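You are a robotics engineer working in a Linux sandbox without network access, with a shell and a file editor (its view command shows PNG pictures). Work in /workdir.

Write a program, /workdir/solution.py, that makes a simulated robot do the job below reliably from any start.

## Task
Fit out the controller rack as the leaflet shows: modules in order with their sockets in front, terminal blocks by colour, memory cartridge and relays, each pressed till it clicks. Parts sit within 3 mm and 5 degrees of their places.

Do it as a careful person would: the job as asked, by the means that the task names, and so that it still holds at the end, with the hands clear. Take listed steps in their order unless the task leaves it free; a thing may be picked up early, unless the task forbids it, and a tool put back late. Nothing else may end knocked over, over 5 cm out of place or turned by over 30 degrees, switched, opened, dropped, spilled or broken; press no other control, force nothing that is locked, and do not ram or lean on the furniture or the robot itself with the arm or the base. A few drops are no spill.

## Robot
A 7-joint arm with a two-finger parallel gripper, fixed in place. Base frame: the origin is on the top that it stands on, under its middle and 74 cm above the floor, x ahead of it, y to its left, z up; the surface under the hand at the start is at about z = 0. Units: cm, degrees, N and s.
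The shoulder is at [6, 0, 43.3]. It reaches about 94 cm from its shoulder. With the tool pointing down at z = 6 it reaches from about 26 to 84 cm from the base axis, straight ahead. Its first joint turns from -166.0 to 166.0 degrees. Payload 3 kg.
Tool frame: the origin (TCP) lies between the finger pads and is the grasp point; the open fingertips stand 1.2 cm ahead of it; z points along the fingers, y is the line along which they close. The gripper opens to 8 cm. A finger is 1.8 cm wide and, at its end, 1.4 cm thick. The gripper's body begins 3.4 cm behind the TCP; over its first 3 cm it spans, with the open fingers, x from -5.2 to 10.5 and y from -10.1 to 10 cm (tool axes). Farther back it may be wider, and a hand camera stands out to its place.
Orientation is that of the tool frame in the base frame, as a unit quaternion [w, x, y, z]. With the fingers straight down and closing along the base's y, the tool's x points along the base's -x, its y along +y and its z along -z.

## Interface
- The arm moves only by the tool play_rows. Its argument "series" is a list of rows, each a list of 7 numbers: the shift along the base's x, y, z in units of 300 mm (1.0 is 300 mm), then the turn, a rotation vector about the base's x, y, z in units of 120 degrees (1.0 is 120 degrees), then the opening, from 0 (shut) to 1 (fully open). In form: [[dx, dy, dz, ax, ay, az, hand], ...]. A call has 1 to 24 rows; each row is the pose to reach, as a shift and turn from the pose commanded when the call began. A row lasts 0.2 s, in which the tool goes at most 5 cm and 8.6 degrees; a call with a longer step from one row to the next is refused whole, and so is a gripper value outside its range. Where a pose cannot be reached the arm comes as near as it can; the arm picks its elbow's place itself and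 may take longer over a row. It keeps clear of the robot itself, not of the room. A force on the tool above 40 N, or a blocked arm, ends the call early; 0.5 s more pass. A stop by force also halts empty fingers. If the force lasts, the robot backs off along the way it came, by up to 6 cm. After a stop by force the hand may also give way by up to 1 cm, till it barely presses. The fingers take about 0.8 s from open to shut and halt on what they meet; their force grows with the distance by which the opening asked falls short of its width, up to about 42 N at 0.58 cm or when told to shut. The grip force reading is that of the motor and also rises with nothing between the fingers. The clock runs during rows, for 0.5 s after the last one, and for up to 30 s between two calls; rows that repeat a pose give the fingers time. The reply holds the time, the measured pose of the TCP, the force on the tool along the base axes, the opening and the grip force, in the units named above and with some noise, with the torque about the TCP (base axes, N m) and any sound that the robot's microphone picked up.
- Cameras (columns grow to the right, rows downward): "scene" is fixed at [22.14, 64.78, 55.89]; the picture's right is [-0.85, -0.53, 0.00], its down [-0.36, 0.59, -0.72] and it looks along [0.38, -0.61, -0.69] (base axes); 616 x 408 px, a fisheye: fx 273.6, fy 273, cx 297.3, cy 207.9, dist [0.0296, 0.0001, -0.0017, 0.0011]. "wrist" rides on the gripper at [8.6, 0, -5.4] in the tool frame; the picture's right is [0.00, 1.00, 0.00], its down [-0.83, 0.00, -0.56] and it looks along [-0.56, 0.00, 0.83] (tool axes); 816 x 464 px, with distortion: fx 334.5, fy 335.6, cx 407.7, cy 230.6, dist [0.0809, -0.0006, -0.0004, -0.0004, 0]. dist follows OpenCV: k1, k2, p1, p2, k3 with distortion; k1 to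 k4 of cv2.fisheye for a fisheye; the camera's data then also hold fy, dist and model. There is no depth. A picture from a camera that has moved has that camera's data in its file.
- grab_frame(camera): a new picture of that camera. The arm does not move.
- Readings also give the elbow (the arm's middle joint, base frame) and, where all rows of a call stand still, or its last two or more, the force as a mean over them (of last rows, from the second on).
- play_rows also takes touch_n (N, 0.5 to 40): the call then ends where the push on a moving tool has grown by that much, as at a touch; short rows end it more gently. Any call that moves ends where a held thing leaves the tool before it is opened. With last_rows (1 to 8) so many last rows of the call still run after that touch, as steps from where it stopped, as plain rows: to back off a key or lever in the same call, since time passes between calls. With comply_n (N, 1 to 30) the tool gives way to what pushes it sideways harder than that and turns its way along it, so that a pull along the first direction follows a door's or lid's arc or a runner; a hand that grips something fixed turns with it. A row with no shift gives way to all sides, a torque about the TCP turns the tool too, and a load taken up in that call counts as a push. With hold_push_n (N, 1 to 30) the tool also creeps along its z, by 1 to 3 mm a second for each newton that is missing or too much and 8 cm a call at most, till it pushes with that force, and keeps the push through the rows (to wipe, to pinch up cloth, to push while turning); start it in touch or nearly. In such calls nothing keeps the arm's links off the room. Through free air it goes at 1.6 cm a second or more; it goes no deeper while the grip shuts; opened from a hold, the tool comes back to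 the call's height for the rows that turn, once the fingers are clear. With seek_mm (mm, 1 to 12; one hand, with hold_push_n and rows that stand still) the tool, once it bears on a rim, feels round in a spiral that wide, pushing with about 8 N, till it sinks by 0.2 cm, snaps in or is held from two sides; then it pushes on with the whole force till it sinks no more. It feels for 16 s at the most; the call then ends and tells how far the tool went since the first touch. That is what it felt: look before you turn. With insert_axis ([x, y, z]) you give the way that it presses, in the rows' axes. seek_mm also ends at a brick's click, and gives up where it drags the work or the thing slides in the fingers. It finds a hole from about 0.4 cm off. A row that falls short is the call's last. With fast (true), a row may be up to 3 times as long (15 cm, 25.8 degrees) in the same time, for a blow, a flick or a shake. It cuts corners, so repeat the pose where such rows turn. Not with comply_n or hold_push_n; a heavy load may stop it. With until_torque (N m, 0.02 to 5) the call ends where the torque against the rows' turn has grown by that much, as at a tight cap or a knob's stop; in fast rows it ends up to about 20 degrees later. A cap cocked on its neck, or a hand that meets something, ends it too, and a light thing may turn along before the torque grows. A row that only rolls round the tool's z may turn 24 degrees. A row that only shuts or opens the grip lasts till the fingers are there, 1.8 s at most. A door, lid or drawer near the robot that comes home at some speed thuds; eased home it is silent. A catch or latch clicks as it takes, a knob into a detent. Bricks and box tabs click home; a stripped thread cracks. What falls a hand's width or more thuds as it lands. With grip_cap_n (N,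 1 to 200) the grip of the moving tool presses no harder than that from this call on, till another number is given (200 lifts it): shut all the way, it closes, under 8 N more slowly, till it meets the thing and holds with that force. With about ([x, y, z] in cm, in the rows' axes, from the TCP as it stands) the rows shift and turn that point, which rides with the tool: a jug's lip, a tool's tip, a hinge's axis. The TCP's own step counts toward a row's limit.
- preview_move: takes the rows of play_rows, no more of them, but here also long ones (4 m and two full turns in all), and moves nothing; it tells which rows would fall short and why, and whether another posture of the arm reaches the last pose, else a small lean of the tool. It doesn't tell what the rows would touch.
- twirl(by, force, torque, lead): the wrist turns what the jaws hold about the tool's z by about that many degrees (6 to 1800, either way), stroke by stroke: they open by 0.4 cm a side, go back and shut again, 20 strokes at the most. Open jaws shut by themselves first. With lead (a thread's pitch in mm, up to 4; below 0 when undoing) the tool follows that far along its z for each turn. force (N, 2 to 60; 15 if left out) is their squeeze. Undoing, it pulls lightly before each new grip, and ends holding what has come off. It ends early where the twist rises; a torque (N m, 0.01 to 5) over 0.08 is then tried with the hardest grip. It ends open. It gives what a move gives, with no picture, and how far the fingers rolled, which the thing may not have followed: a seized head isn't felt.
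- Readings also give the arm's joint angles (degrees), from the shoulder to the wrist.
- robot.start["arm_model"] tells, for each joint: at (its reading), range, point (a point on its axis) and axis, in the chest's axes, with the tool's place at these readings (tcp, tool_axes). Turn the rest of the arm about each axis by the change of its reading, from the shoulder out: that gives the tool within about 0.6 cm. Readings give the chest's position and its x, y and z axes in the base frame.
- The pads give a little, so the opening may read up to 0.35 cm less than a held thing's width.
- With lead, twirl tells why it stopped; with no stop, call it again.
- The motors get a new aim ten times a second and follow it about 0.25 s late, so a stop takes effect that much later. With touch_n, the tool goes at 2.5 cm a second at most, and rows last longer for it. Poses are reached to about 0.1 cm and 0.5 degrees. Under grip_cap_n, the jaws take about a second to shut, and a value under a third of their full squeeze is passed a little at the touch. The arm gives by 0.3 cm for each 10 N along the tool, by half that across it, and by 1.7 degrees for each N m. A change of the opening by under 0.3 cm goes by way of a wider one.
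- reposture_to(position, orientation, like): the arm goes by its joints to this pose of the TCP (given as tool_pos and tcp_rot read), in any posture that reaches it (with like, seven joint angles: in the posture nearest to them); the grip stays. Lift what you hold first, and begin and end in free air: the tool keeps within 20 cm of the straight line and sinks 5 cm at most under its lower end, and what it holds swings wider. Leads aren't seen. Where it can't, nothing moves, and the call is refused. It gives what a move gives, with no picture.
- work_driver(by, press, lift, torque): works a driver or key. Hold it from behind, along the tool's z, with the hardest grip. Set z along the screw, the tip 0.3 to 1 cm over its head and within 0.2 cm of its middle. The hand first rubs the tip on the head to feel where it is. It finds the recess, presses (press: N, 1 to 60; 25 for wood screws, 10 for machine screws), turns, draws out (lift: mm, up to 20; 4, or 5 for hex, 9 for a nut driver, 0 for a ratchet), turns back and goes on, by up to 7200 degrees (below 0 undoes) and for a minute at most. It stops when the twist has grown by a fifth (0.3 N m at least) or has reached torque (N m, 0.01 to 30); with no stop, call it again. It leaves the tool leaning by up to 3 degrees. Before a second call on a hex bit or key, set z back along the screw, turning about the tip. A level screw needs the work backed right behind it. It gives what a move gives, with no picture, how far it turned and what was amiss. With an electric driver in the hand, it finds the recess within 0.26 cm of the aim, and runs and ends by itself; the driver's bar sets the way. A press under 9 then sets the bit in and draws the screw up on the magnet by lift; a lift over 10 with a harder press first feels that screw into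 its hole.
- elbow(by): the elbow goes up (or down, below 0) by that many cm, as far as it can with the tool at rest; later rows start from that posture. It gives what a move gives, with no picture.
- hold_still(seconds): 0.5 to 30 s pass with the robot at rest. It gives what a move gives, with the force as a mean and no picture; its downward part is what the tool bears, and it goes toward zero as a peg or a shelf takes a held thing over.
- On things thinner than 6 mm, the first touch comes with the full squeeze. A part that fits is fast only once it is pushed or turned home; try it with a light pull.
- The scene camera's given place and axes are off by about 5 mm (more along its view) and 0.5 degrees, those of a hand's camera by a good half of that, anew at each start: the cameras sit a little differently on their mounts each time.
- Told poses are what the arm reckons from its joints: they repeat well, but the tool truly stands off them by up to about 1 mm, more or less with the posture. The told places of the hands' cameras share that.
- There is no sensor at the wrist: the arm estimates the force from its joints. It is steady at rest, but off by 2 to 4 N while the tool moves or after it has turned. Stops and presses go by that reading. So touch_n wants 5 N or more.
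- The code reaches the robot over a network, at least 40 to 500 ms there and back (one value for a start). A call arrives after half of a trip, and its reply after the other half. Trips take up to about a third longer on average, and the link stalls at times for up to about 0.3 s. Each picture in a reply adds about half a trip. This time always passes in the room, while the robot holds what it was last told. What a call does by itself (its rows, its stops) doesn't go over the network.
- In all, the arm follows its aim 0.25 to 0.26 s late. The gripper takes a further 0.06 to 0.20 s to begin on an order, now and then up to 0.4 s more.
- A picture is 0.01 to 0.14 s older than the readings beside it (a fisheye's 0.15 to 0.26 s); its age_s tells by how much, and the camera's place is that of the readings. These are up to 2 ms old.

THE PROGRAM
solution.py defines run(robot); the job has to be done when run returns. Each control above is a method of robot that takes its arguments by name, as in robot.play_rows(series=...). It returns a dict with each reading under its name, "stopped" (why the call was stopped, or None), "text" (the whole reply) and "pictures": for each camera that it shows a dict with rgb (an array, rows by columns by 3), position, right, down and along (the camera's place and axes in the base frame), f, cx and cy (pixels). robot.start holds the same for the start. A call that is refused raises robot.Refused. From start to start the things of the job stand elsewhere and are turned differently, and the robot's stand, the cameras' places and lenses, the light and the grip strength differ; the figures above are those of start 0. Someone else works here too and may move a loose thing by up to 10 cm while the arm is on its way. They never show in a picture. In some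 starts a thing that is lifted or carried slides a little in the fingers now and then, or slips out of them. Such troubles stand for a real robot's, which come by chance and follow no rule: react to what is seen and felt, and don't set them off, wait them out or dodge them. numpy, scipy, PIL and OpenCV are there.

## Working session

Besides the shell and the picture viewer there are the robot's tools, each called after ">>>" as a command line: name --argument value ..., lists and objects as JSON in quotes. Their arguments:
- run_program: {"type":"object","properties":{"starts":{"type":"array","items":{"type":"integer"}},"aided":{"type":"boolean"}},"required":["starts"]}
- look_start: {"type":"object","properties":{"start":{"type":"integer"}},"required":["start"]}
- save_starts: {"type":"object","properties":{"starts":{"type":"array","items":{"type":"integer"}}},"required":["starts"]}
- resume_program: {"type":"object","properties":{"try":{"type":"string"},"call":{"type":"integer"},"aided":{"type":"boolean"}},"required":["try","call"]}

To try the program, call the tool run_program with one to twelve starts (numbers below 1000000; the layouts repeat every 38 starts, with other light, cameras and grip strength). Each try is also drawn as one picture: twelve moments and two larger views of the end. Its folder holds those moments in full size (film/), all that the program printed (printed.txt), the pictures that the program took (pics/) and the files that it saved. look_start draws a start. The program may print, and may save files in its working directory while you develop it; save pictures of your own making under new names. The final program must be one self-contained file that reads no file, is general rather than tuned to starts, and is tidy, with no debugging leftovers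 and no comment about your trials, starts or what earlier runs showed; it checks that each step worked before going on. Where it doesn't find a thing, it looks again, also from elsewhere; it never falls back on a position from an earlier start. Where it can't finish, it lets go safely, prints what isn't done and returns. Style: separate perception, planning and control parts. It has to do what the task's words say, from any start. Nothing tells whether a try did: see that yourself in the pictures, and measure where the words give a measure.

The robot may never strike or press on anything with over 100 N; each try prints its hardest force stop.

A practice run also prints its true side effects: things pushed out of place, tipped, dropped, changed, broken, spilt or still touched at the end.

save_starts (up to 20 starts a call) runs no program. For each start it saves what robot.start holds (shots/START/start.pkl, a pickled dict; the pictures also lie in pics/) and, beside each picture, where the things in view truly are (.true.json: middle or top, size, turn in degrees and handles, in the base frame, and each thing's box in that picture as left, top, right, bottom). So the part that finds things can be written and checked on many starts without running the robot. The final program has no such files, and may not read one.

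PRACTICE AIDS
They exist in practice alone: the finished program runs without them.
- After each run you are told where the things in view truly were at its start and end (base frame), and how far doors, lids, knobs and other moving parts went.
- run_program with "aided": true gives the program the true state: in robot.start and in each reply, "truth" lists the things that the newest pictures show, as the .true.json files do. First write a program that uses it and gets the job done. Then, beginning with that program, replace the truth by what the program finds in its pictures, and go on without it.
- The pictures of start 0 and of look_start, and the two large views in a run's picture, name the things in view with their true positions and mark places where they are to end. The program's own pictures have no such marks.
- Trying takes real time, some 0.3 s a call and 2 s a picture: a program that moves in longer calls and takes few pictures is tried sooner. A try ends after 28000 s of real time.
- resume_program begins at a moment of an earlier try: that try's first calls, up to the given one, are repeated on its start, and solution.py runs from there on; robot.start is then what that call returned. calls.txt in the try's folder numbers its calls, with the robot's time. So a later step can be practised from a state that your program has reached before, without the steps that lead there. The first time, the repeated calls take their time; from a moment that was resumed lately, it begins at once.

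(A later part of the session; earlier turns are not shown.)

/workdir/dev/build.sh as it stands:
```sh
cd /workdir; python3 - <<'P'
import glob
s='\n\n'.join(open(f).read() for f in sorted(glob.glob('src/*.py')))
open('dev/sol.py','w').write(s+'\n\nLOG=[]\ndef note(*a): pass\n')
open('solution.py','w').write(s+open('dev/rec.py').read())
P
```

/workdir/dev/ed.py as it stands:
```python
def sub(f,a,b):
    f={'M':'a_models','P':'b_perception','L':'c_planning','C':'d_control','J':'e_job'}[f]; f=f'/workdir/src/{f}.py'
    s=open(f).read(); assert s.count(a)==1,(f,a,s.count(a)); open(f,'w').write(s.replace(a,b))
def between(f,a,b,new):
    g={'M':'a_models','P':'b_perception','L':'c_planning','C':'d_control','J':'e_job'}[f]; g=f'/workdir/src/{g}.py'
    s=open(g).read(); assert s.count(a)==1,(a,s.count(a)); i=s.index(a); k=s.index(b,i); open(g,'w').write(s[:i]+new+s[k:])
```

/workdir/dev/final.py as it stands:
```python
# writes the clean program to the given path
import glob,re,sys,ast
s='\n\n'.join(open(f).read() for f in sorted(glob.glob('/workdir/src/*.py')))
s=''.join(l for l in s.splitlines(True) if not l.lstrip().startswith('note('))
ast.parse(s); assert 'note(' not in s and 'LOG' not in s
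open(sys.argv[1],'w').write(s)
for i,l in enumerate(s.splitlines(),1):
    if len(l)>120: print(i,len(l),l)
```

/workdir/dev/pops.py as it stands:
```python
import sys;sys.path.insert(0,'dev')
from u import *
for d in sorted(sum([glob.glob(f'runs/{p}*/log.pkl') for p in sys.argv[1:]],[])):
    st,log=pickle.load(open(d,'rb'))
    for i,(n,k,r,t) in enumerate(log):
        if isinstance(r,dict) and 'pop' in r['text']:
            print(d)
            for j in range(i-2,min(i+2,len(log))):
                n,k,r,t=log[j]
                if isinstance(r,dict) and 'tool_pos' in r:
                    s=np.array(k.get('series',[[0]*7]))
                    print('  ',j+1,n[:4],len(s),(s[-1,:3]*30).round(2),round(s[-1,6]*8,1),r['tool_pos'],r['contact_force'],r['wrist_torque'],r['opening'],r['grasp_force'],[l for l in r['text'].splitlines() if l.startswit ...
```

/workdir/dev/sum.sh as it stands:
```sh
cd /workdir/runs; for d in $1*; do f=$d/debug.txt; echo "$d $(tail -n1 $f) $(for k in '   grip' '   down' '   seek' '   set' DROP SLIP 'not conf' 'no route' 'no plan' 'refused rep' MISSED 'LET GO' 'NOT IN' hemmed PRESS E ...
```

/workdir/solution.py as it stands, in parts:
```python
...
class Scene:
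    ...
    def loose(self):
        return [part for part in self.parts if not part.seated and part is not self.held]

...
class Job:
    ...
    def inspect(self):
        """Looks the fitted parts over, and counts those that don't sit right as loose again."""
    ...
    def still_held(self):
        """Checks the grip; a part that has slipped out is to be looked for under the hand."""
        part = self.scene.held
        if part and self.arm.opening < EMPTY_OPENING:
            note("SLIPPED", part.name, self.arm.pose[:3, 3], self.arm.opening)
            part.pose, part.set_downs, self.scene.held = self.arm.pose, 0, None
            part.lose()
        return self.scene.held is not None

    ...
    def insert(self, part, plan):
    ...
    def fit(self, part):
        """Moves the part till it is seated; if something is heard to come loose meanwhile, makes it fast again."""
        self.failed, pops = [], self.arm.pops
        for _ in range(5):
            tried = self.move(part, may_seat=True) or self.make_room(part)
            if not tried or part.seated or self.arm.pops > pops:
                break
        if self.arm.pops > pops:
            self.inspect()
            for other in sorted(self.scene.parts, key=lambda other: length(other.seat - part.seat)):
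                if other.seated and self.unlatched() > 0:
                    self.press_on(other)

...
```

>>> run_program --starts '[1012,1013,1014,1015,1016,1017,1018,1019,1020,1021,1022,1023]'

```text
start 1012: the program ran to its end; ended at 405 s after 237 calls; force stops 0; side effects: none; picture: runs/023_start1012/film.png
truly, at the start (base frame, cm): power supply module middle [39.3, -7.6, 3.1], turned -106.0 degrees; processor module middle [76.2, 30.5, 3.1], turned -130.0 degrees; input module middle [42.7, 3.6, 3.1], turned -129.0 degrees; output module middle [74.5, 22.7, 3.1], turned -148.0 degrees; safety module middle [69.0, 19.1, 3.1], turned 23.0 degrees; red terminal block middle [52.5, 30.3, 1.3], turned -119.0 degrees; blue terminal block middle [62.8, 32.8, 1.3], turned 144.0 degrees; green terminal block middle [39.8, 9.3, 1.3], turned -121.0 degrees; yellow terminal block middle [35.9, 3.3, 1.3], turned -142.0 degrees; memory cartridge middle [62.1, 17.1, 1.4], turned -171.0 degrees; relay middle [64.7, 9.6, 2.1], turned 137.0 degrees; relay middle [53.5, 0.1, 2.1], turned 163.0 degrees
truly, at the end (base frame, cm): power supply module middle [59.7, 25.8, 4.5], turned -135.0 degrees; processor module middle [57.3, 23.4, 4.5], turned -135.0 degrees; input module middle [54.9, 21.0, 4.5], turned -135.0 degrees; output module middle [52.5, 18.6, 4.5], turned -135.0 degrees; safety module middle [50.1, 16.2, 4.5], turned -135.0 degrees; red terminal block middle [58.5, 26.9, 8.2], turned -135.0 degrees; blue terminal block middle [53.7, 22.1, 8.2], turned 45.0 degrees; green terminal block middle [51.3, 19.7, 8.2], turned -135.0 degrees; yellow terminal block middle [49.0, 17.3, 8.2], turned -135.0 degrees; memory cartridge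 middle [56.2, 24.5, 8.3], turned -135.0 degrees; relay middle [44.4, 10.5, 3.5], turned -135.0 degrees; relay middle [47.4, 13.4, 3.5], turned -135.0 degrees; leaflet middle [67.7, -8.5, 13.3], turned -140.0 degrees
All parts are fitted.

start 1013: the program ran to its end; ended at 436 s after 262 calls; force stops 0; side effects: none; picture: runs/023_start1013/film.png
truly, at the start (base frame, cm): power supply module middle [28.3, 22.7, 3.1], turned -83.0 degrees; processor module middle [29.3, 79.0, 3.1], turned -149.0 degrees; input module middle [31.2, 32.2, 3.1], turned -99.0 degrees; output module middle [33.8, 69.3, 3.1], turned -96.0 degrees; safety module middle [33.8, 63.3, 3.1], turned -72.0 degrees; red terminal block middle [9.0, 70.6, 1.3], turned -152.0 degrees; blue terminal block middle [23.7, 77.0, 1.3], turned -107.0 degrees; green terminal block middle [23.2, 32.4, 1.3], turned -118.0 degrees; yellow terminal block middle [17.7, 32.6, 1.3], turned -125.0 degrees; memory cartridge middle [36.0, 49.0, 1.4], turned -120.0 degrees; relay middle [33.3, 44.8, 2.1], turned -100.0 degrees; relay middle [35.5, 37.1, 2.1], turned -78.0 degrees; leaflet middle [53.1, 49.1, 13.3], turned -99.0 degrees
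truly, at the end (base frame, cm): power supply module middle [24.0, 60.4, 4.5], turned -90.0 degrees; processor module middle [24.0, 57.0, 4.5], turned -90.0 degrees; input module middle [24.0, 53.6, 4.5], turned -90.0 degrees; output module middle [24.0, 50.2, 4.5], turned -90.0 degrees; safety module middle [24.0, 46.8, 4.5], turned -90.0 degrees; red terminal block middle [22.4, 60.5, 8.2], turned -90.0 degrees; blue terminal block middle [22.4, 53.7, 8.2], turned 90.0 degrees; green terminal block middle [22.4, 50.2, 8.2], turned -90.0 degrees; yellow terminal block middle [22.4, 46.9, 8.2], turned -90.0 degrees; memory cartridge middle [22.4, 57.1, 8.3], turned -89.0 degrees; relay middle [24.0, 38.8, 3.5], turned -90.0 degrees; relay middle [24.0, 43.0, 3.5], turned -90.0 degrees; leaflet middle [53.1, 49.1, 13.3], turned -99.0 degrees
All parts are fitted.

start 1014: the program ran to its end; ended at 462 s after 253 calls; force stops 0; side effects: none; picture: runs/023_start1014/film.png
truly, at the start (base frame, cm): power supply module middle [43.3, 26.6, 3.1], turned -89.0 degrees; processor module middle [31.6, 79.7, 3.1], turned -88.0 degrees; input module middle [28.4, 30.3, 3.1], turned -82.0 degrees; output module middle [28.4, 70.8, 3.1], turned -81.0 degrees; safety module middle [37.9, 67.0, 3.1], turned 6.0 degrees; red terminal block middle [17.2, 57.8, 1.3], turned -79.0 degrees; blue terminal block middle [20.1, 72.5, 1.3], turned 6.0 degrees; green terminal block middle [11.1, 31.7, 1.3], turned -99.0 degrees; yellow terminal block middle [25.4, 21.8, 1.3], turned -58.0 degrees; memory cartridge middle [37.9, 54.6, 1.4], turned -74.0 degrees; relay middle [38.1, 47.4, 2.1], turned 163.0 degrees; relay middle [37.1, 38.3, 2.1], turned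 -74.0 degrees
truly, at the end (base frame, cm): power supply module middle [24.0, 60.4, 4.5], turned -90.0 degrees; processor module middle [24.0, 57.0, 4.5], turned -90.0 degrees; input module middle [24.0, 53.6, 4.5], turned -90.0 degrees; output module middle [24.0, 50.2, 4.5], turned -90.0 degrees; safety module middle [24.0, 46.8, 4.5], turned -90.0 degrees; red terminal block middle [22.4, 60.4, 8.2], turned -90.0 degrees; blue terminal block middle [22.4, 53.6, 8.2], turned -90.0 degrees; green terminal block middle [22.4, 50.2, 8.2], turned -90.0 degrees; yellow terminal block middle [22.4, 46.8, 8.2], turned -90.0 degrees; memory cartridge middle [22.4, 57.1, 8.3], turned 90.0 degrees; relay middle [24.0, 43.0, 3.5], turned 90.0 degrees; relay middle [24.0, 38.8, 3.5], turned 90.0 degrees; leaflet middle [52.3, 61.7, 13.3], turned -87.0 degrees
All parts are fitted.

start 1015: the program ran to its end; ended at 431 s after 250 calls; force stops 0; side effects: none; picture: runs/023_start1015/film.png
truly, at the start (base frame, cm): power supply module middle [32.1, 23.6, 3.1], turned 32.0 degrees; processor module middle [30.0, 77.6, 3.1], turned 89.0 degrees; input module middle [35.5, 32.9, 3.1], turned -92.0 degrees; output module middle [32.6, 71.6, 3.1], turned -85.0 degrees; safety module middle [35.0, 56.3, 3.1], turned -89.0 degrees; red terminal block middle [15.4, 69.6, 1.3], turned -91.0 degrees; blue terminal block middle [16.3, 76.5, 1.3], turned 48.0 degrees; green terminal block middle [16.8, 32.5, 1.3], turned -100.0 degrees; yellow terminal block middle [12.0, 27.9, 1.3], turned -116.0 degrees; memory cartridge middle [32.1, 48.6, 1.4], turned -69.0 degrees; relay middle [35.1, 43.5, 2.1], turned -116.0 degrees; relay middle [37.3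, 38.7, 2.1], turned -95.0 degrees; leaflet middle [52.1, 42.2, 13.3], turned -88.0 degrees
truly, at the end (base frame, cm): power supply module middle [24.0, 60.4, 4.5], turned -90.0 degrees; processor module middle [24.0, 57.0, 4.5], turned -90.0 degrees; input module middle [24.0, 53.6, 4.5], turned -90.0 degrees; output module middle [24.0, 50.2, 4.5], turned -90.0 degrees; safety module middle [24.0, 46.8, 4.5], turned -90.0 degrees; red terminal block middle [22.4, 60.4, 8.2], turned -90.0 degrees; blue terminal block middle [22.4, 53.7, 8.2], turned -90.0 degrees; green terminal block middle [22.4, 50.3, 8.2], turned 90.0 degrees; yellow terminal block middle [22.4, 46.8, 8.2], turned 90.0 degrees; memory cartridge middle [22.4, 57.1, 8.2], turned 90.0 degrees; relay middle [24.0, 38.8, 3.5], turned 90.0 degrees; relay middle [24.0, 43.0, 3.5], turned -90.0 degrees; leaflet middle [52.1, 42.2, 13.3], turned -88.0 degrees
All parts are fitted.

start 1016: the program ran to its end; ended at 437 s after 242 calls; force stops 0; side effects: none; picture: runs/023_start1016/film.png
truly, at the start (base frame, cm): power supply module middle [39.5, 20.8, 3.1], turned 25.0 degrees; processor module middle [34.7, 78.8, 3.1], turned -121.0 degrees; input module middle [30.7, 26.1, 3.1], turned -79.0 degrees; output module middle [26.5, 72.5, 3.1], turned -77.0 degrees; safety module middle [36.3, 61.9, 3.1], turned 81.0 degrees; red terminal block middle [20.3, 67.3, 1.3], turned -123.0 degrees; blue terminal block middle [11.2, 78.5, 1.3], turned -58.0 degrees; green terminal block middle [22.0, 34.2, 1.3], turned -125.0 degrees; yellow terminal block middle [22.7, 29.3, 1.3], turned -56.0 degrees; memory cartridge middle [34.9, 56.6, 1.4], turned -25.0 degrees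; relay middle [31.1, 41.4, 2.1], turned -81.0 degrees; relay middle [36.7, 33.8, 2.1], turned -73.0 degrees
truly, at the end (base frame, cm): power supply module middle [24.0, 60.4, 4.5], turned -90.0 degrees; processor module middle [24.0, 57.0, 4.5], turned -90.0 degrees; input module middle [24.0, 53.6, 4.5], turned -90.0 degrees; output module middle [24.0, 50.2, 4.5], turned -90.0 degrees; safety module middle [24.0, 46.8, 4.5], turned -90.0 degrees; red terminal block middle [22.4, 60.4, 8.2], turned -90.0 degrees; blue terminal block middle [22.4, 53.6, 8.2], turned 90.0 degrees; green terminal block middle [22.4, 50.2, 8.2], turned -90.0 degrees; yellow terminal block middle [22.4, 46.8, 8.2], turned -90.0 degrees; memory cartridge middle [22.4, 57.0, 8.2], turned -90.0 degrees; relay middle [24.0, 38.8, 3.5], turned -90.0 degrees; relay middle [24.0, 43.0, 3.5], turned 90.0 degrees; leaflet middle [51.5, 49.6, 13.3], turned -92.0 degrees
All parts are fitted.

start 1017: the program ran to its end; ended at 421 s after 273 calls; force stops 0; side effects: none; picture: runs/023_start1017/film.png
truly, at the start (base frame, cm): power supply module middle [31.1, 0.4, 3.1], turned -84.0 degrees; processor module middle [69.2, 46.4, 3.1], turned -100.0 degrees; input module middle [38.4, 6.0, 3.1], turned -134.0 degrees; output module middle [70.0, 25.5, 3.1], turned -124.0 degrees; safety module middle [64.5, 19.0, 3.1], turned -140.0 degrees; red terminal block middle [58.7, 40.2, 1.3], turned 54.0 degrees; blue terminal block middle [73.6, 35.8, 1.3], turned 127.0 degrees; green terminal block middle [28.5, 12.2, 1.3], turned -141.0 degrees; yellow terminal block middle [24.7, 9.1, 1.3], turned -148.0 degrees; memory cartridge middle [57.8, 12.2, 1.4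], turned -18.0 degrees; relay middle [53.5, 10.1, 2.1], turned -158.0 degrees; relay middle [47.2, 4.3, 2.1], turned -141.0 degrees
truly, at the end (base frame, cm): power supply module middle [56.1, 29.3, 4.5], turned -135.0 degrees; processor module middle [53.8, 26.9, 4.5], turned -135.0 degrees; input module middle [51.3, 24.5, 4.5], turned -135.0 degrees; output module middle [49.0, 22.1, 4.5], turned -135.0 degrees; safety module middle [46.5, 19.7, 4.5], turned -135.0 degrees; red terminal block middle [55.0, 30.4, 8.2], turned 45.0 degrees; blue terminal block middle [50.2, 25.6, 8.2], turned 45.0 degrees; green terminal block middle [47.9, 23.3, 8.2], turned -135.0 degrees; yellow terminal block middle [45.4, 20.9, 8.2], turned -135.0 degrees; memory cartridge middle [52.7, 28.2, 8.3], turned -135.0 degrees; relay middle [43.8, 17.0, 3.5], turned -135.0 degrees; relay middle [40.9, 14.1, 3.5], turned -135.0 degrees; leaflet middle [72.4, 4.2, 13.3], turned -138.0 degrees
All parts are fitted.

start 1018: the program ran to its end; ended at 420 s after 226 calls; force stops 0; side effects: none; picture: runs/023_start1018/film.png
truly, at the start (base frame, cm): power supply module middle [41.7, 22.7, 3.1], turned -113.0 degrees; processor module middle [27.6, 80.3, 3.1], turned -112.0 degrees; input module middle [35.5, 31.4, 3.1], turned -165.0 degrees; output module middle [32.3, 73.1, 3.1], turned -99.0 degrees; safety module middle [34.1, 61.7, 3.1], turned -101.0 degrees; red terminal block middle [14.3, 60.1, 1.3], turned -119.0 degrees; blue terminal block middle [21.3, 70.7, 1.3], turned -125.0 degrees; green terminal block middle [29.7, 32.7, 1.3], turned -110.0 degrees; yellow terminal block middle [21.3, 33.4, 1.3], turned -66.0 degrees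; memory cartridge middle [34.5, 56.6, 1.4], turned 142.0 degrees; relay middle [36.2, 47.0, 2.1], turned -69.0 degrees; relay middle [32.1, 39.8, 2.1], turned -85.0 degrees
truly, at the end (base frame, cm): power supply module middle [24.0, 60.4, 4.5], turned -90.0 degrees; processor module middle [24.0, 57.0, 4.5], turned -90.0 degrees; input module middle [24.0, 53.6, 4.5], turned -90.0 degrees; output module middle [24.0, 50.2, 4.5], turned -89.0 degrees; safety module middle [24.0, 46.8, 4.5], turned -90.0 degrees; red terminal block middle [22.4, 60.4, 8.2], turned -90.0 degrees; blue terminal block middle [22.4, 53.6, 8.2], turned 91.0 degrees; green terminal block middle [22.4, 50.2, 8.2], turned -90.0 degrees; yellow terminal block middle [22.4, 46.8, 8.2], turned -90.0 degrees; memory cartridge middle [22.4, 57.0, 8.2], turned -90.0 degrees; relay middle [24.0, 38.8, 3.5], turned -90.0 degrees; relay middle [24.0, 43.0, 3.5], turned 90.0 degrees; leaflet middle [53.5, 51.6, 13.3], turned -80.0 degrees
All parts are fitted.

start 1019: the program ran to its end; ended at 427 s after 246 calls; force stops 0; side effects: none; picture: runs/023_start1019/film.png
truly, at the start (base frame, cm): power supply module middle [15.2, -25.3, 3.1], turned 159.0 degrees; processor module middle [69.2, -38.2, 3.1], turned -167.0 degrees; input module middle [26.0, -24.6, 3.1], turned 47.0 degrees; output module middle [67.9, -29.9, 3.1], turned -57.0 degrees; safety module middle [55.8, -30.8, 3.1], turned 160.0 degrees; red terminal block middle [62.0, -27.1, 1.3], turned 101.0 degrees; blue terminal block middle [66.2, -9.8, 1.3], turned 161.0 degrees; green terminal block middle [34.6, -27.9, 1.3], turned -173.0 degrees; yellow terminal block middle [25.4, -5.2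, 1.3], turned -172.0 degrees; memory cartridge middle [45.2, -35.3, 1.4], turned -89.0 degrees; relay middle [42.8, -30.3, 2.1], turned 179.0 degrees; relay middle [41.2, -25.3, 2.1], turned 173.0 degrees
truly, at the end (base frame, cm): power supply module middle [55.4, -19.0, 4.5], turned 180.0 degrees; processor module middle [52.0, -19.0, 4.5], turned 180.0 degrees; input module middle [48.6, -19.0, 4.5], turned -180.0 degrees; output module middle [45.2, -19.0, 4.5], turned 180.0 degrees; safety module middle [41.8, -19.0, 4.5], turned 180.0 degrees; red terminal block middle [55.4, -17.4, 8.2], turned 0.0 degrees; blue terminal block middle [48.6, -17.4, 8.2], turned 180.0 degrees; green terminal block middle [45.3, -17.4, 8.2], turned 180.0 degrees; yellow terminal block middle [41.9, -17.4, 8.2], turned -180.0 degrees; memory cartridge middle [52.1, -17.4, 8.3], turned 0.0 degrees; relay middle [33.9, -19.0, 3.5], turned -180.0 degrees; relay middle [38.0, -19.0, 3.5], turned 0.0 degrees; leaflet middle [31.9, -51.9, 13.3], turned 178.0 degrees
All parts are fitted.

start 1020: the program ran to its end; ended at 427 s after 258 calls; force stops 0; side effects: none; picture: runs/023_start1020/film.png
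truly, at the start (base frame, cm): power supply module middle [40.1, 31.1, 3.1], turned -110.0 degrees; processor module middle [35.9, 77.6, 3.1], turned -68.0 degrees; input module middle [27.0, 32.5, 3.1], turned -88.0 degrees; output module middle [37.8, 70.0, 3.1], turned -104.0 degrees; safety module middle [33.3, 63.8, 3.1], turned -92.0 degrees; red terminal block middle [15.1, 69.7, 1.3], turned -29.0 degrees; blue terminal block middle [20.9, 65.8, 1.3], turned -58.0 degrees; green terminal block middle [11.0, 30.6, 1.3], turned -93.0 degrees; yellow terminal block middle [16.9, 31.7, 1.3], turned -99.0 degrees; memory cartridge middle [34.1, 50.9, 1.4], turned 39.0 degrees; relay middle [35.2, 43.4, 2.1], turned -127.0 degrees; relay middle [35.1, 38.1, 2.1], turned -118.0 degrees
truly, at the end (base frame, cm): power supply module middle [24.0, 60.4, 4.5], turned -90.0 degrees; processor module middle [24.0, 57.0, 4.5], turned -90.0 degrees; input module middle [24.0, 53.6, 4.5], turned -90.0 degrees; output module middle [24.0, 50.2, 4.5], turned -90.0 degrees; safety module middle [24.0, 46.8, 4.5], turned -90.0 degrees; red terminal block middle [22.4, 60.4, 8.2], turned -90.0 degrees; blue terminal block middle [22.4, 53.6, 8.2], turned -90.0 degrees; green terminal block middle [22.4, 50.2, 8.2], turned -90.0 degrees; yellow terminal block middle [22.4, 46.8, 8.2], turned -90.0 degrees; memory cartridge middle [22.4, 57.0, 8.2], turned 90.0 degrees; relay middle [24.0, 38.8, 3.5], turned 90.0 degrees; relay middle [24.0, 43.0, 3.5], turned -90.0 degrees; leaflet middle [56.0, 59.6, 13.3], turned -93.0 degrees
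All parts are fitted.

start 1021: the program ran to its end; ended at 400 s after 236 calls; force stops 0; side effects: none; picture: runs/023_start1021/film.png
truly, at the start (base frame, cm): power supply module middle [38.5, 24.0, 3.1], turned -111.0 degrees; processor module middle [34.6, 76.2, 3.1], turned -108.0 degrees; input module middle [26.8, 28.0, 3.1], turned 18.0 degrees; output module middle [26.7, 66.7, 3.1], turned -82.0 degrees; safety module middle [33.9, 62.8, 3.1], turned 9.0 degrees; red terminal block middle [16.9, 71.7, 1.3], turned -59.0 degrees; blue terminal block middle [11.3, 79.2, 1.3], turned 107.0 degrees; green terminal block middle [9.4, 39.5, 1.3], turned -112.0 degrees; yellow terminal block middle [15.2, 34.3, 1.3], turned 99.0 degrees; memory cartridge middle [33.3, 49.8, 1.4], turned 3.0 degrees; relay middle [31.8, 43.9, 2.1], turned -84.0 degrees; relay middle [33.6, 36.5, 2.1], turned 163.0 degrees
truly, at the end (base frame, cm): power supply module middle [24.0, 60.4, 4.5], turned -90.0 degrees; processor module middle [24.0, 57.0, 4.5], turned -90.0 degrees; input module middle [24.0, 53.6, 4.5], turned -90.0 degrees; output module middle [24.0, 50.2, 4.5], turned -90.0 degrees; safety module middle [24.0, 46.8, 4.5], turned -90.0 degrees; red terminal block middle [22.4, 60.5, 8.2], turned -90.0 degrees; blue terminal block middle [22.4, 53.6, 8.2], turned -90.0 degrees; green terminal block middle [22.4, 50.2, 8.2], turned 90.0 degrees; yellow terminal block middle [22.4, 46.8, 8.2], turned 90.0 degrees; memory cartridge middle [22.4, 57.1, 8.3], turned -90.0 degrees; relay middle [24.0, 38.8, 3.5], turned -90.0 degrees; relay middle [24.0, 43.0, 3.5], turned 90.0 degrees; leaflet middle [52.6, 60.4, 13.3], turned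 -80.0 degrees
All parts are fitted.

start 1022: the program ran to its end; ended at 383 s after 239 calls; force stops 0; side effects: none; picture: runs/023_start1022/film.png
truly, at the start (base frame, cm): power supply module middle [44.3, -12.6, 3.1], turned -153.0 degrees; processor module middle [70.5, 31.0, 3.1], turned -167.0 degrees; input module middle [31.2, -8.6, 3.1], turned -165.0 degrees; output module middle [63.3, 24.3, 3.1], turned -103.0 degrees; safety module middle [62.3, 11.9, 3.1], turned -123.0 degrees; red terminal block middle [52.2, 26.3, 1.3], turned -170.0 degrees; blue terminal block middle [60.5, 18.1, 1.3], turned -144.0 degrees; green terminal block middle [30.1, 10.3, 1.3], turned -167.0 degrees; yellow terminal block middle [26.1, 6.6, 1.3], turned -156.0 degrees; memory cartridge middle [55.6, 2.1, 1.4], turned -64.0 degrees; relay middle [49.5, 3.6, 2.1], turned -152.0 degrees; relay middle [48.6, -3.8, 2.1], turned 51.0 degrees; leaflet middle [75.0, -5.6, 13.3], turned -133.0 degrees
truly, at the end (base frame, cm): power supply module middle [52.6, 18.7, 4.5], turned -135.0 degrees; processor module middle [50.2, 16.3, 4.5], turned -135.0 degrees; input module middle [47.8, 13.9, 4.5], turned -135.0 degrees; output module middle [45.4, 11.5, 4.5], turned -135.0 degrees; safety module middle [43.0, 9.1, 4.5], turned -135.0 degrees; red terminal block middle [51.5, 19.8, 8.2], turned 45.0 degrees; blue terminal block middle [46.7, 15.0, 8.2], turned -135.0 degrees; green terminal block middle [44.3, 12.6, 8.2], turned -135.0 degrees; yellow terminal block middle [41.9, 10.2, 8.2], turned -135.0 degrees; memory cartridge middle [49.1, 17.4, 8.2], turned -135.0 degrees; relay middle [40.3, 6.4, 3.5], turned 45.0 degrees;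 relay middle [37.3, 3.4, 3.5], turned 44.0 degrees; leaflet middle [75.0, -5.6, 13.3], turned -133.0 degrees
All parts are fitted.

start 1023: the program ran to its end; ended at 573 s after 311 calls; force stops 0; side effects: none; picture: runs/023_start1023/film.png
truly, at the start (base frame, cm): power supply module middle [25.2, 22.5, 3.1], turned -74.0 degrees; processor module middle [25.8, 77.1, 3.1], turned -88.0 degrees; input module middle [19.7, 31.2, 3.1], turned -68.0 degrees; output module middle [17.2, 74.3, 3.1], turned -108.0 degrees; safety module middle [26.0, 63.7, 3.1], turned -87.0 degrees; red terminal block middle [9.4, 71.8, 1.3], turned -129.0 degrees; blue terminal block middle [7.0, 66.8, 1.3], turned -88.0 degrees; green terminal block middle [7.3, 43.8, 1.3], turned -81.0 degrees; yellow terminal block middle [2.9, 26.9, 1.3], turned -114.0 degrees; memory cartridge middle [22.7, 55.2, 1.4], turned -179.0 degrees; relay middle [25.5, 51.1, 2.1], turned -129.0 degrees; relay middle [23.2, 43.3, 2.1], turned -110.0 degrees
truly, at the end (base frame, cm): power supply module middle [14.0, 60.4, 4.5], turned -90.0 degrees; processor module middle [14.0, 57.0, 4.5], turned -90.0 degrees; input module middle [14.0, 53.6, 4.5], turned -90.0 degrees; output module middle [14.0, 50.2, 4.5], turned -90.0 degrees; safety module middle [14.0, 46.8, 4.5], turned -90.0 degrees; red terminal block middle [12.4, 60.5, 8.2], turned -91.0 degrees; blue terminal block middle [12.4, 53.6, 8.2], turned 90.0 degrees; green terminal block middle [12.4, 50.2, 8.2], turned 90.0 degrees; yellow terminal block middle [12.4, 46.8, 8.2], turned -90.0 degrees; memory cartridge middle [12.4, 57.1, 8.2], turned -90.0 degrees; relay middle [14.0, 43.0, 3.5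], turned 90.0 degrees; relay middle [14.0, 38.8, 3.5], turned -90.0 degrees; leaflet middle [43.9, 58.8, 13.3], turned -100.0 degrees
All parts are fitted.
```

```bash
cd /workdir && sh dev/sum.sh 023; python3 dev/pops.py 023 | tail; grep -h "^   \[" runs/02[23]*/debug.txt | sed 's/[-0-9.]\+/N/g' | cut -c1-150 | sort | uniq -c | sort -rn | head -20
```

```text
023_start1012 real 474 cpu 48 calls 237 grip=13 down=12 set=1 hemmed=1 
023_start1013 real 490 cpu 42 calls 262 grip=14 down=12 set=2 refused rep=1 
023_start1014 real 484 cpu 36 calls 253 grip=13 down=12 set=1 refused rep=1 out of reach=1 
023_start1015 real 476 cpu 35 calls 250 grip=14 down=12 seek=1 set=2 
023_start1016 real 479 cpu 33 calls 242 grip=13 down=12 seek=1 set=1 
023_start1017 real 484 cpu 39 calls 273 grip=14 down=12 set=2 
023_start1018 real 471 cpu 33 calls 226 grip=12 down=12 
023_start1019 real 480 cpu 33 calls 246 grip=13 down=12 seek=1 set=1 
023_start1020 real 483 cpu 36 calls 258 grip=13 down=12 SLIP=1 refused rep=2 
023_start1021 real 464 cpu 38 calls 236 grip=12 down=12 
023_start1022 real 430 cpu 31 calls 239 grip=13 down=12 set=1 refused rep=1 
023_start1023 real 608 cpu 50 calls 311 grip=18 down=12 set=4 SLIP=2 
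    282    [N play_rows: heard: snap]
      7    [N refused reposture_to: it found no way there; nothing moved]
      5    [N play_rows: went: [N, N, N] | heard: snap | row N: sank; reset]
      4    [N reposture_to: stopped: the held thing left the tool; reset]
      2    [N play_rows: row N: the held thing left the tool; reset]
      1    [N play_rows: out of reach, approached as far as the arm can: row N (row N: the arm would meet the robot's body; short by N cm and N degrees)]
      1    [N play_rows: heard: snap | row N: touch]
```

```bash
cd /workdir && grep -n -B4 -A5 "out of reach" runs/023_start1014/debug.txt | cut -c1-175; grep -h -A1 "refused rep" runs/02[23]*/debug.txt | grep ^refused
```

```text
1-   [1 refused reposture_to: it found no way there; nothing moved]
2:   [2 play_rows: out of reach, approached as far as the arm can: row 2 (row 2: the arm would meet the robot's body; short by 1.1 cm and 1.0 degrees)]
3-look 9 [28.17 50.22 37.3 ]
4-look 12 [24.46 40.92 21.68]
5-look 15 [23.64 48.86 15.97]
6-look 18 [24.33 58.34 20.72]
7-look 21 [23.66 50.72 12.22]
refused [17.08 36.87 25.56] [23.99 32.82 12.5 ] [  47.   20.    4.  159.  -32.   -7. -187.]
refused [29.32 32.5  20.99] [32.24 36.   12.44] [ 106.   46.  -23.  137.   88.  -24. -178.]
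refused [17.15 46.91 32.41] [24.04 42.92 12.49] [  50.   28.    7.  146.  -37.   -9. -178.]
refused [36.95 74.77 23.79] [24.01 56.83 18.87] [  49.   33.   13.  127.  -57.  -11. -154.]
refused [23.98 56.78 18.86] [24.01 56.83 14.87] [  57.   38.    5.  127.  -45.  -17. -163.]
refused [45.25  7.2  32.41] [40.29  6.31 12.46] [  -2.   20.   -1.  162.  -43.   -9. -185.]
```

```bash
cd /workdir && cat > /tmp/e.py <<'E'
import sys;sys.path.insert(0,'dev')
from ed import *
sub('J','''            part.pose, part.set_downs, self.scene.held = self.arm.pose, 0, None
''','''            print(f"The {part.name} slipped out of the fingers.")
            part.pose, part.set_downs, self.scene.held = self.arm.pose, 0, None
''')
sub('J','''        if self.arm.pops > pops:
            self.inspect()
''','''        if self.arm.pops > pops:
            print("A fitted part was heard to come loose.")
            self.inspect()
''')
E
python3 /tmp/e.py && sh dev/build.sh && python3 dev/final.py solution.py && cp solution.py dev/solution_final1.py && grep -n -i "open(\|pickle\|truth\|debug\|trial\|print(\|sleep" solution.py; grep -n "#" solution.py | grep -v "====" | cut -c1-140; python3 -c "import solution"; rm -rf __pycache__; wc -l solution.py
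```

```text
1680:            print(f"The {part.name} slipped out of the fingers.")
1722:            self.lower_and_open(part)
1741:            self.lower_and_open(part)
1743:    def lower_and_open(self, part):
1791:            print("A fitted part was heard to come loose.")
1826:        print(f"Stopped: {reason}.")
1829:        print(f"Not fitted: {', '.join(left)}.")
1831:        print("All parts are in place, but one came loose and was not heard to click again.")
1833:        print("All parts are fitted.")
17:# Geometry
84:# Models
178:        self.push = push  # N, enough to make it click
180:        self.sighting = np.inf  # effective distance from which its pose was measured
181:        self.views = []  # the latest views that showed it where it now lies
183:        self.disturbed = False  # it has left the place where it stood, and may lie in any way
184:        self.in_doubt = False  # its views don't tell which of its faces is which
185:        self.set_downs = 0  # since it last slipped
212:# The rack's x runs from slot 1 to the relays, and its y from the front to the back.
217:RIM_HEIGHT = 0.52  # a part that stops higher above its seat has not entered the socket
233:# The leaflet's frame lies in its leaning sheet, at the middle of the lower edge.
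244:# The robot's own stand: mounting plate, column, foot, first link and mast.
266:# The hand in the tool frame, with a little room to spare: its body, its cable, a bracket, the camera and the wrist.
273:PAD_AHEAD, TIP_AHEAD = 0.3, 1.2  # from the TCP to the middle of the pads and to the fingertips
274:GRIP_GIVE = 0.45  # by which the opening may read less than a held part's width
275:EMPTY_OPENING = 0.4  # below this, nothing is between the fingers
345:# Perception
348:# For each coloured tone: its hue, the hue's tolerance and the saturation from which it counts.
351:TABLE_CHROMA = np.array([0.19, -0.19], np.float32)  # log red/green and log blue/green
352:EDGE_STEP = 0.5  # px between the samples across an edge
353:LIKELY, SURE = 1.05, 1.4  # qualities of a match
356:# How a part may have slid in the fingers: along the tool's x, along its z and about its y.
967:# Planning
971:READY_POSTURE = (0, 0, 125, 0, 55, 0)  # joints 2 to 7: the elbow up, the tool down and high over the table
972:TRAVEL_CLEARANCE, SWING_CLEARANCE = 2.0, 5.0  # the arm may stray from the planned way in a long swing
977:# Offsets of a route's waypoints from its ends: upward, toward the open table and away from the robot.
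980:# Choices of a grasp, each with its cost: the depth of the pads' middle under the part's top, and the room between
981:# each open finger and the part.
1005:    hold: np.ndarray  # the tool's pose in the part's frame
1373:# Control
1377:ARM_STIFFNESS = 24.0  # N per cm, downward
1378:PARTING_PUSH, TOUCH, RIM_PUSH, HARDEST_PUSH = 6.0, 8.0, 18.0, 32.0  # N
1387:        self.clicks = self.pops = 0  # sounds of parts going home and coming loose
1389:        self.aim = self.pose  # the commanded pose, from which rows count
1474:# The job
1477:# Views of the rack from all sides: the place looked at (rack frame), the distance, the camera's side and its slant.
1480:MOST_FITS = 3  # for each part
1498:        self.grasp = None  # of the held part
1499:        self.hold_seen = False  # whether the last picture showed how it sits in the fingers
1500:        self.failed = []  # tool poses that did not work out for the part at hand
1502:    # ---------------------------------------------------------------- getting about
1529:    # ---------------------------------------------------------------- looking
1617:    # ---------------------------------------------------------------- taking a part
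1685:    # ---------------------------------------------------------------- placing a part
1762:    # ---------------------------------------------------------------- the leaflet's steps
1833 solution.py
```

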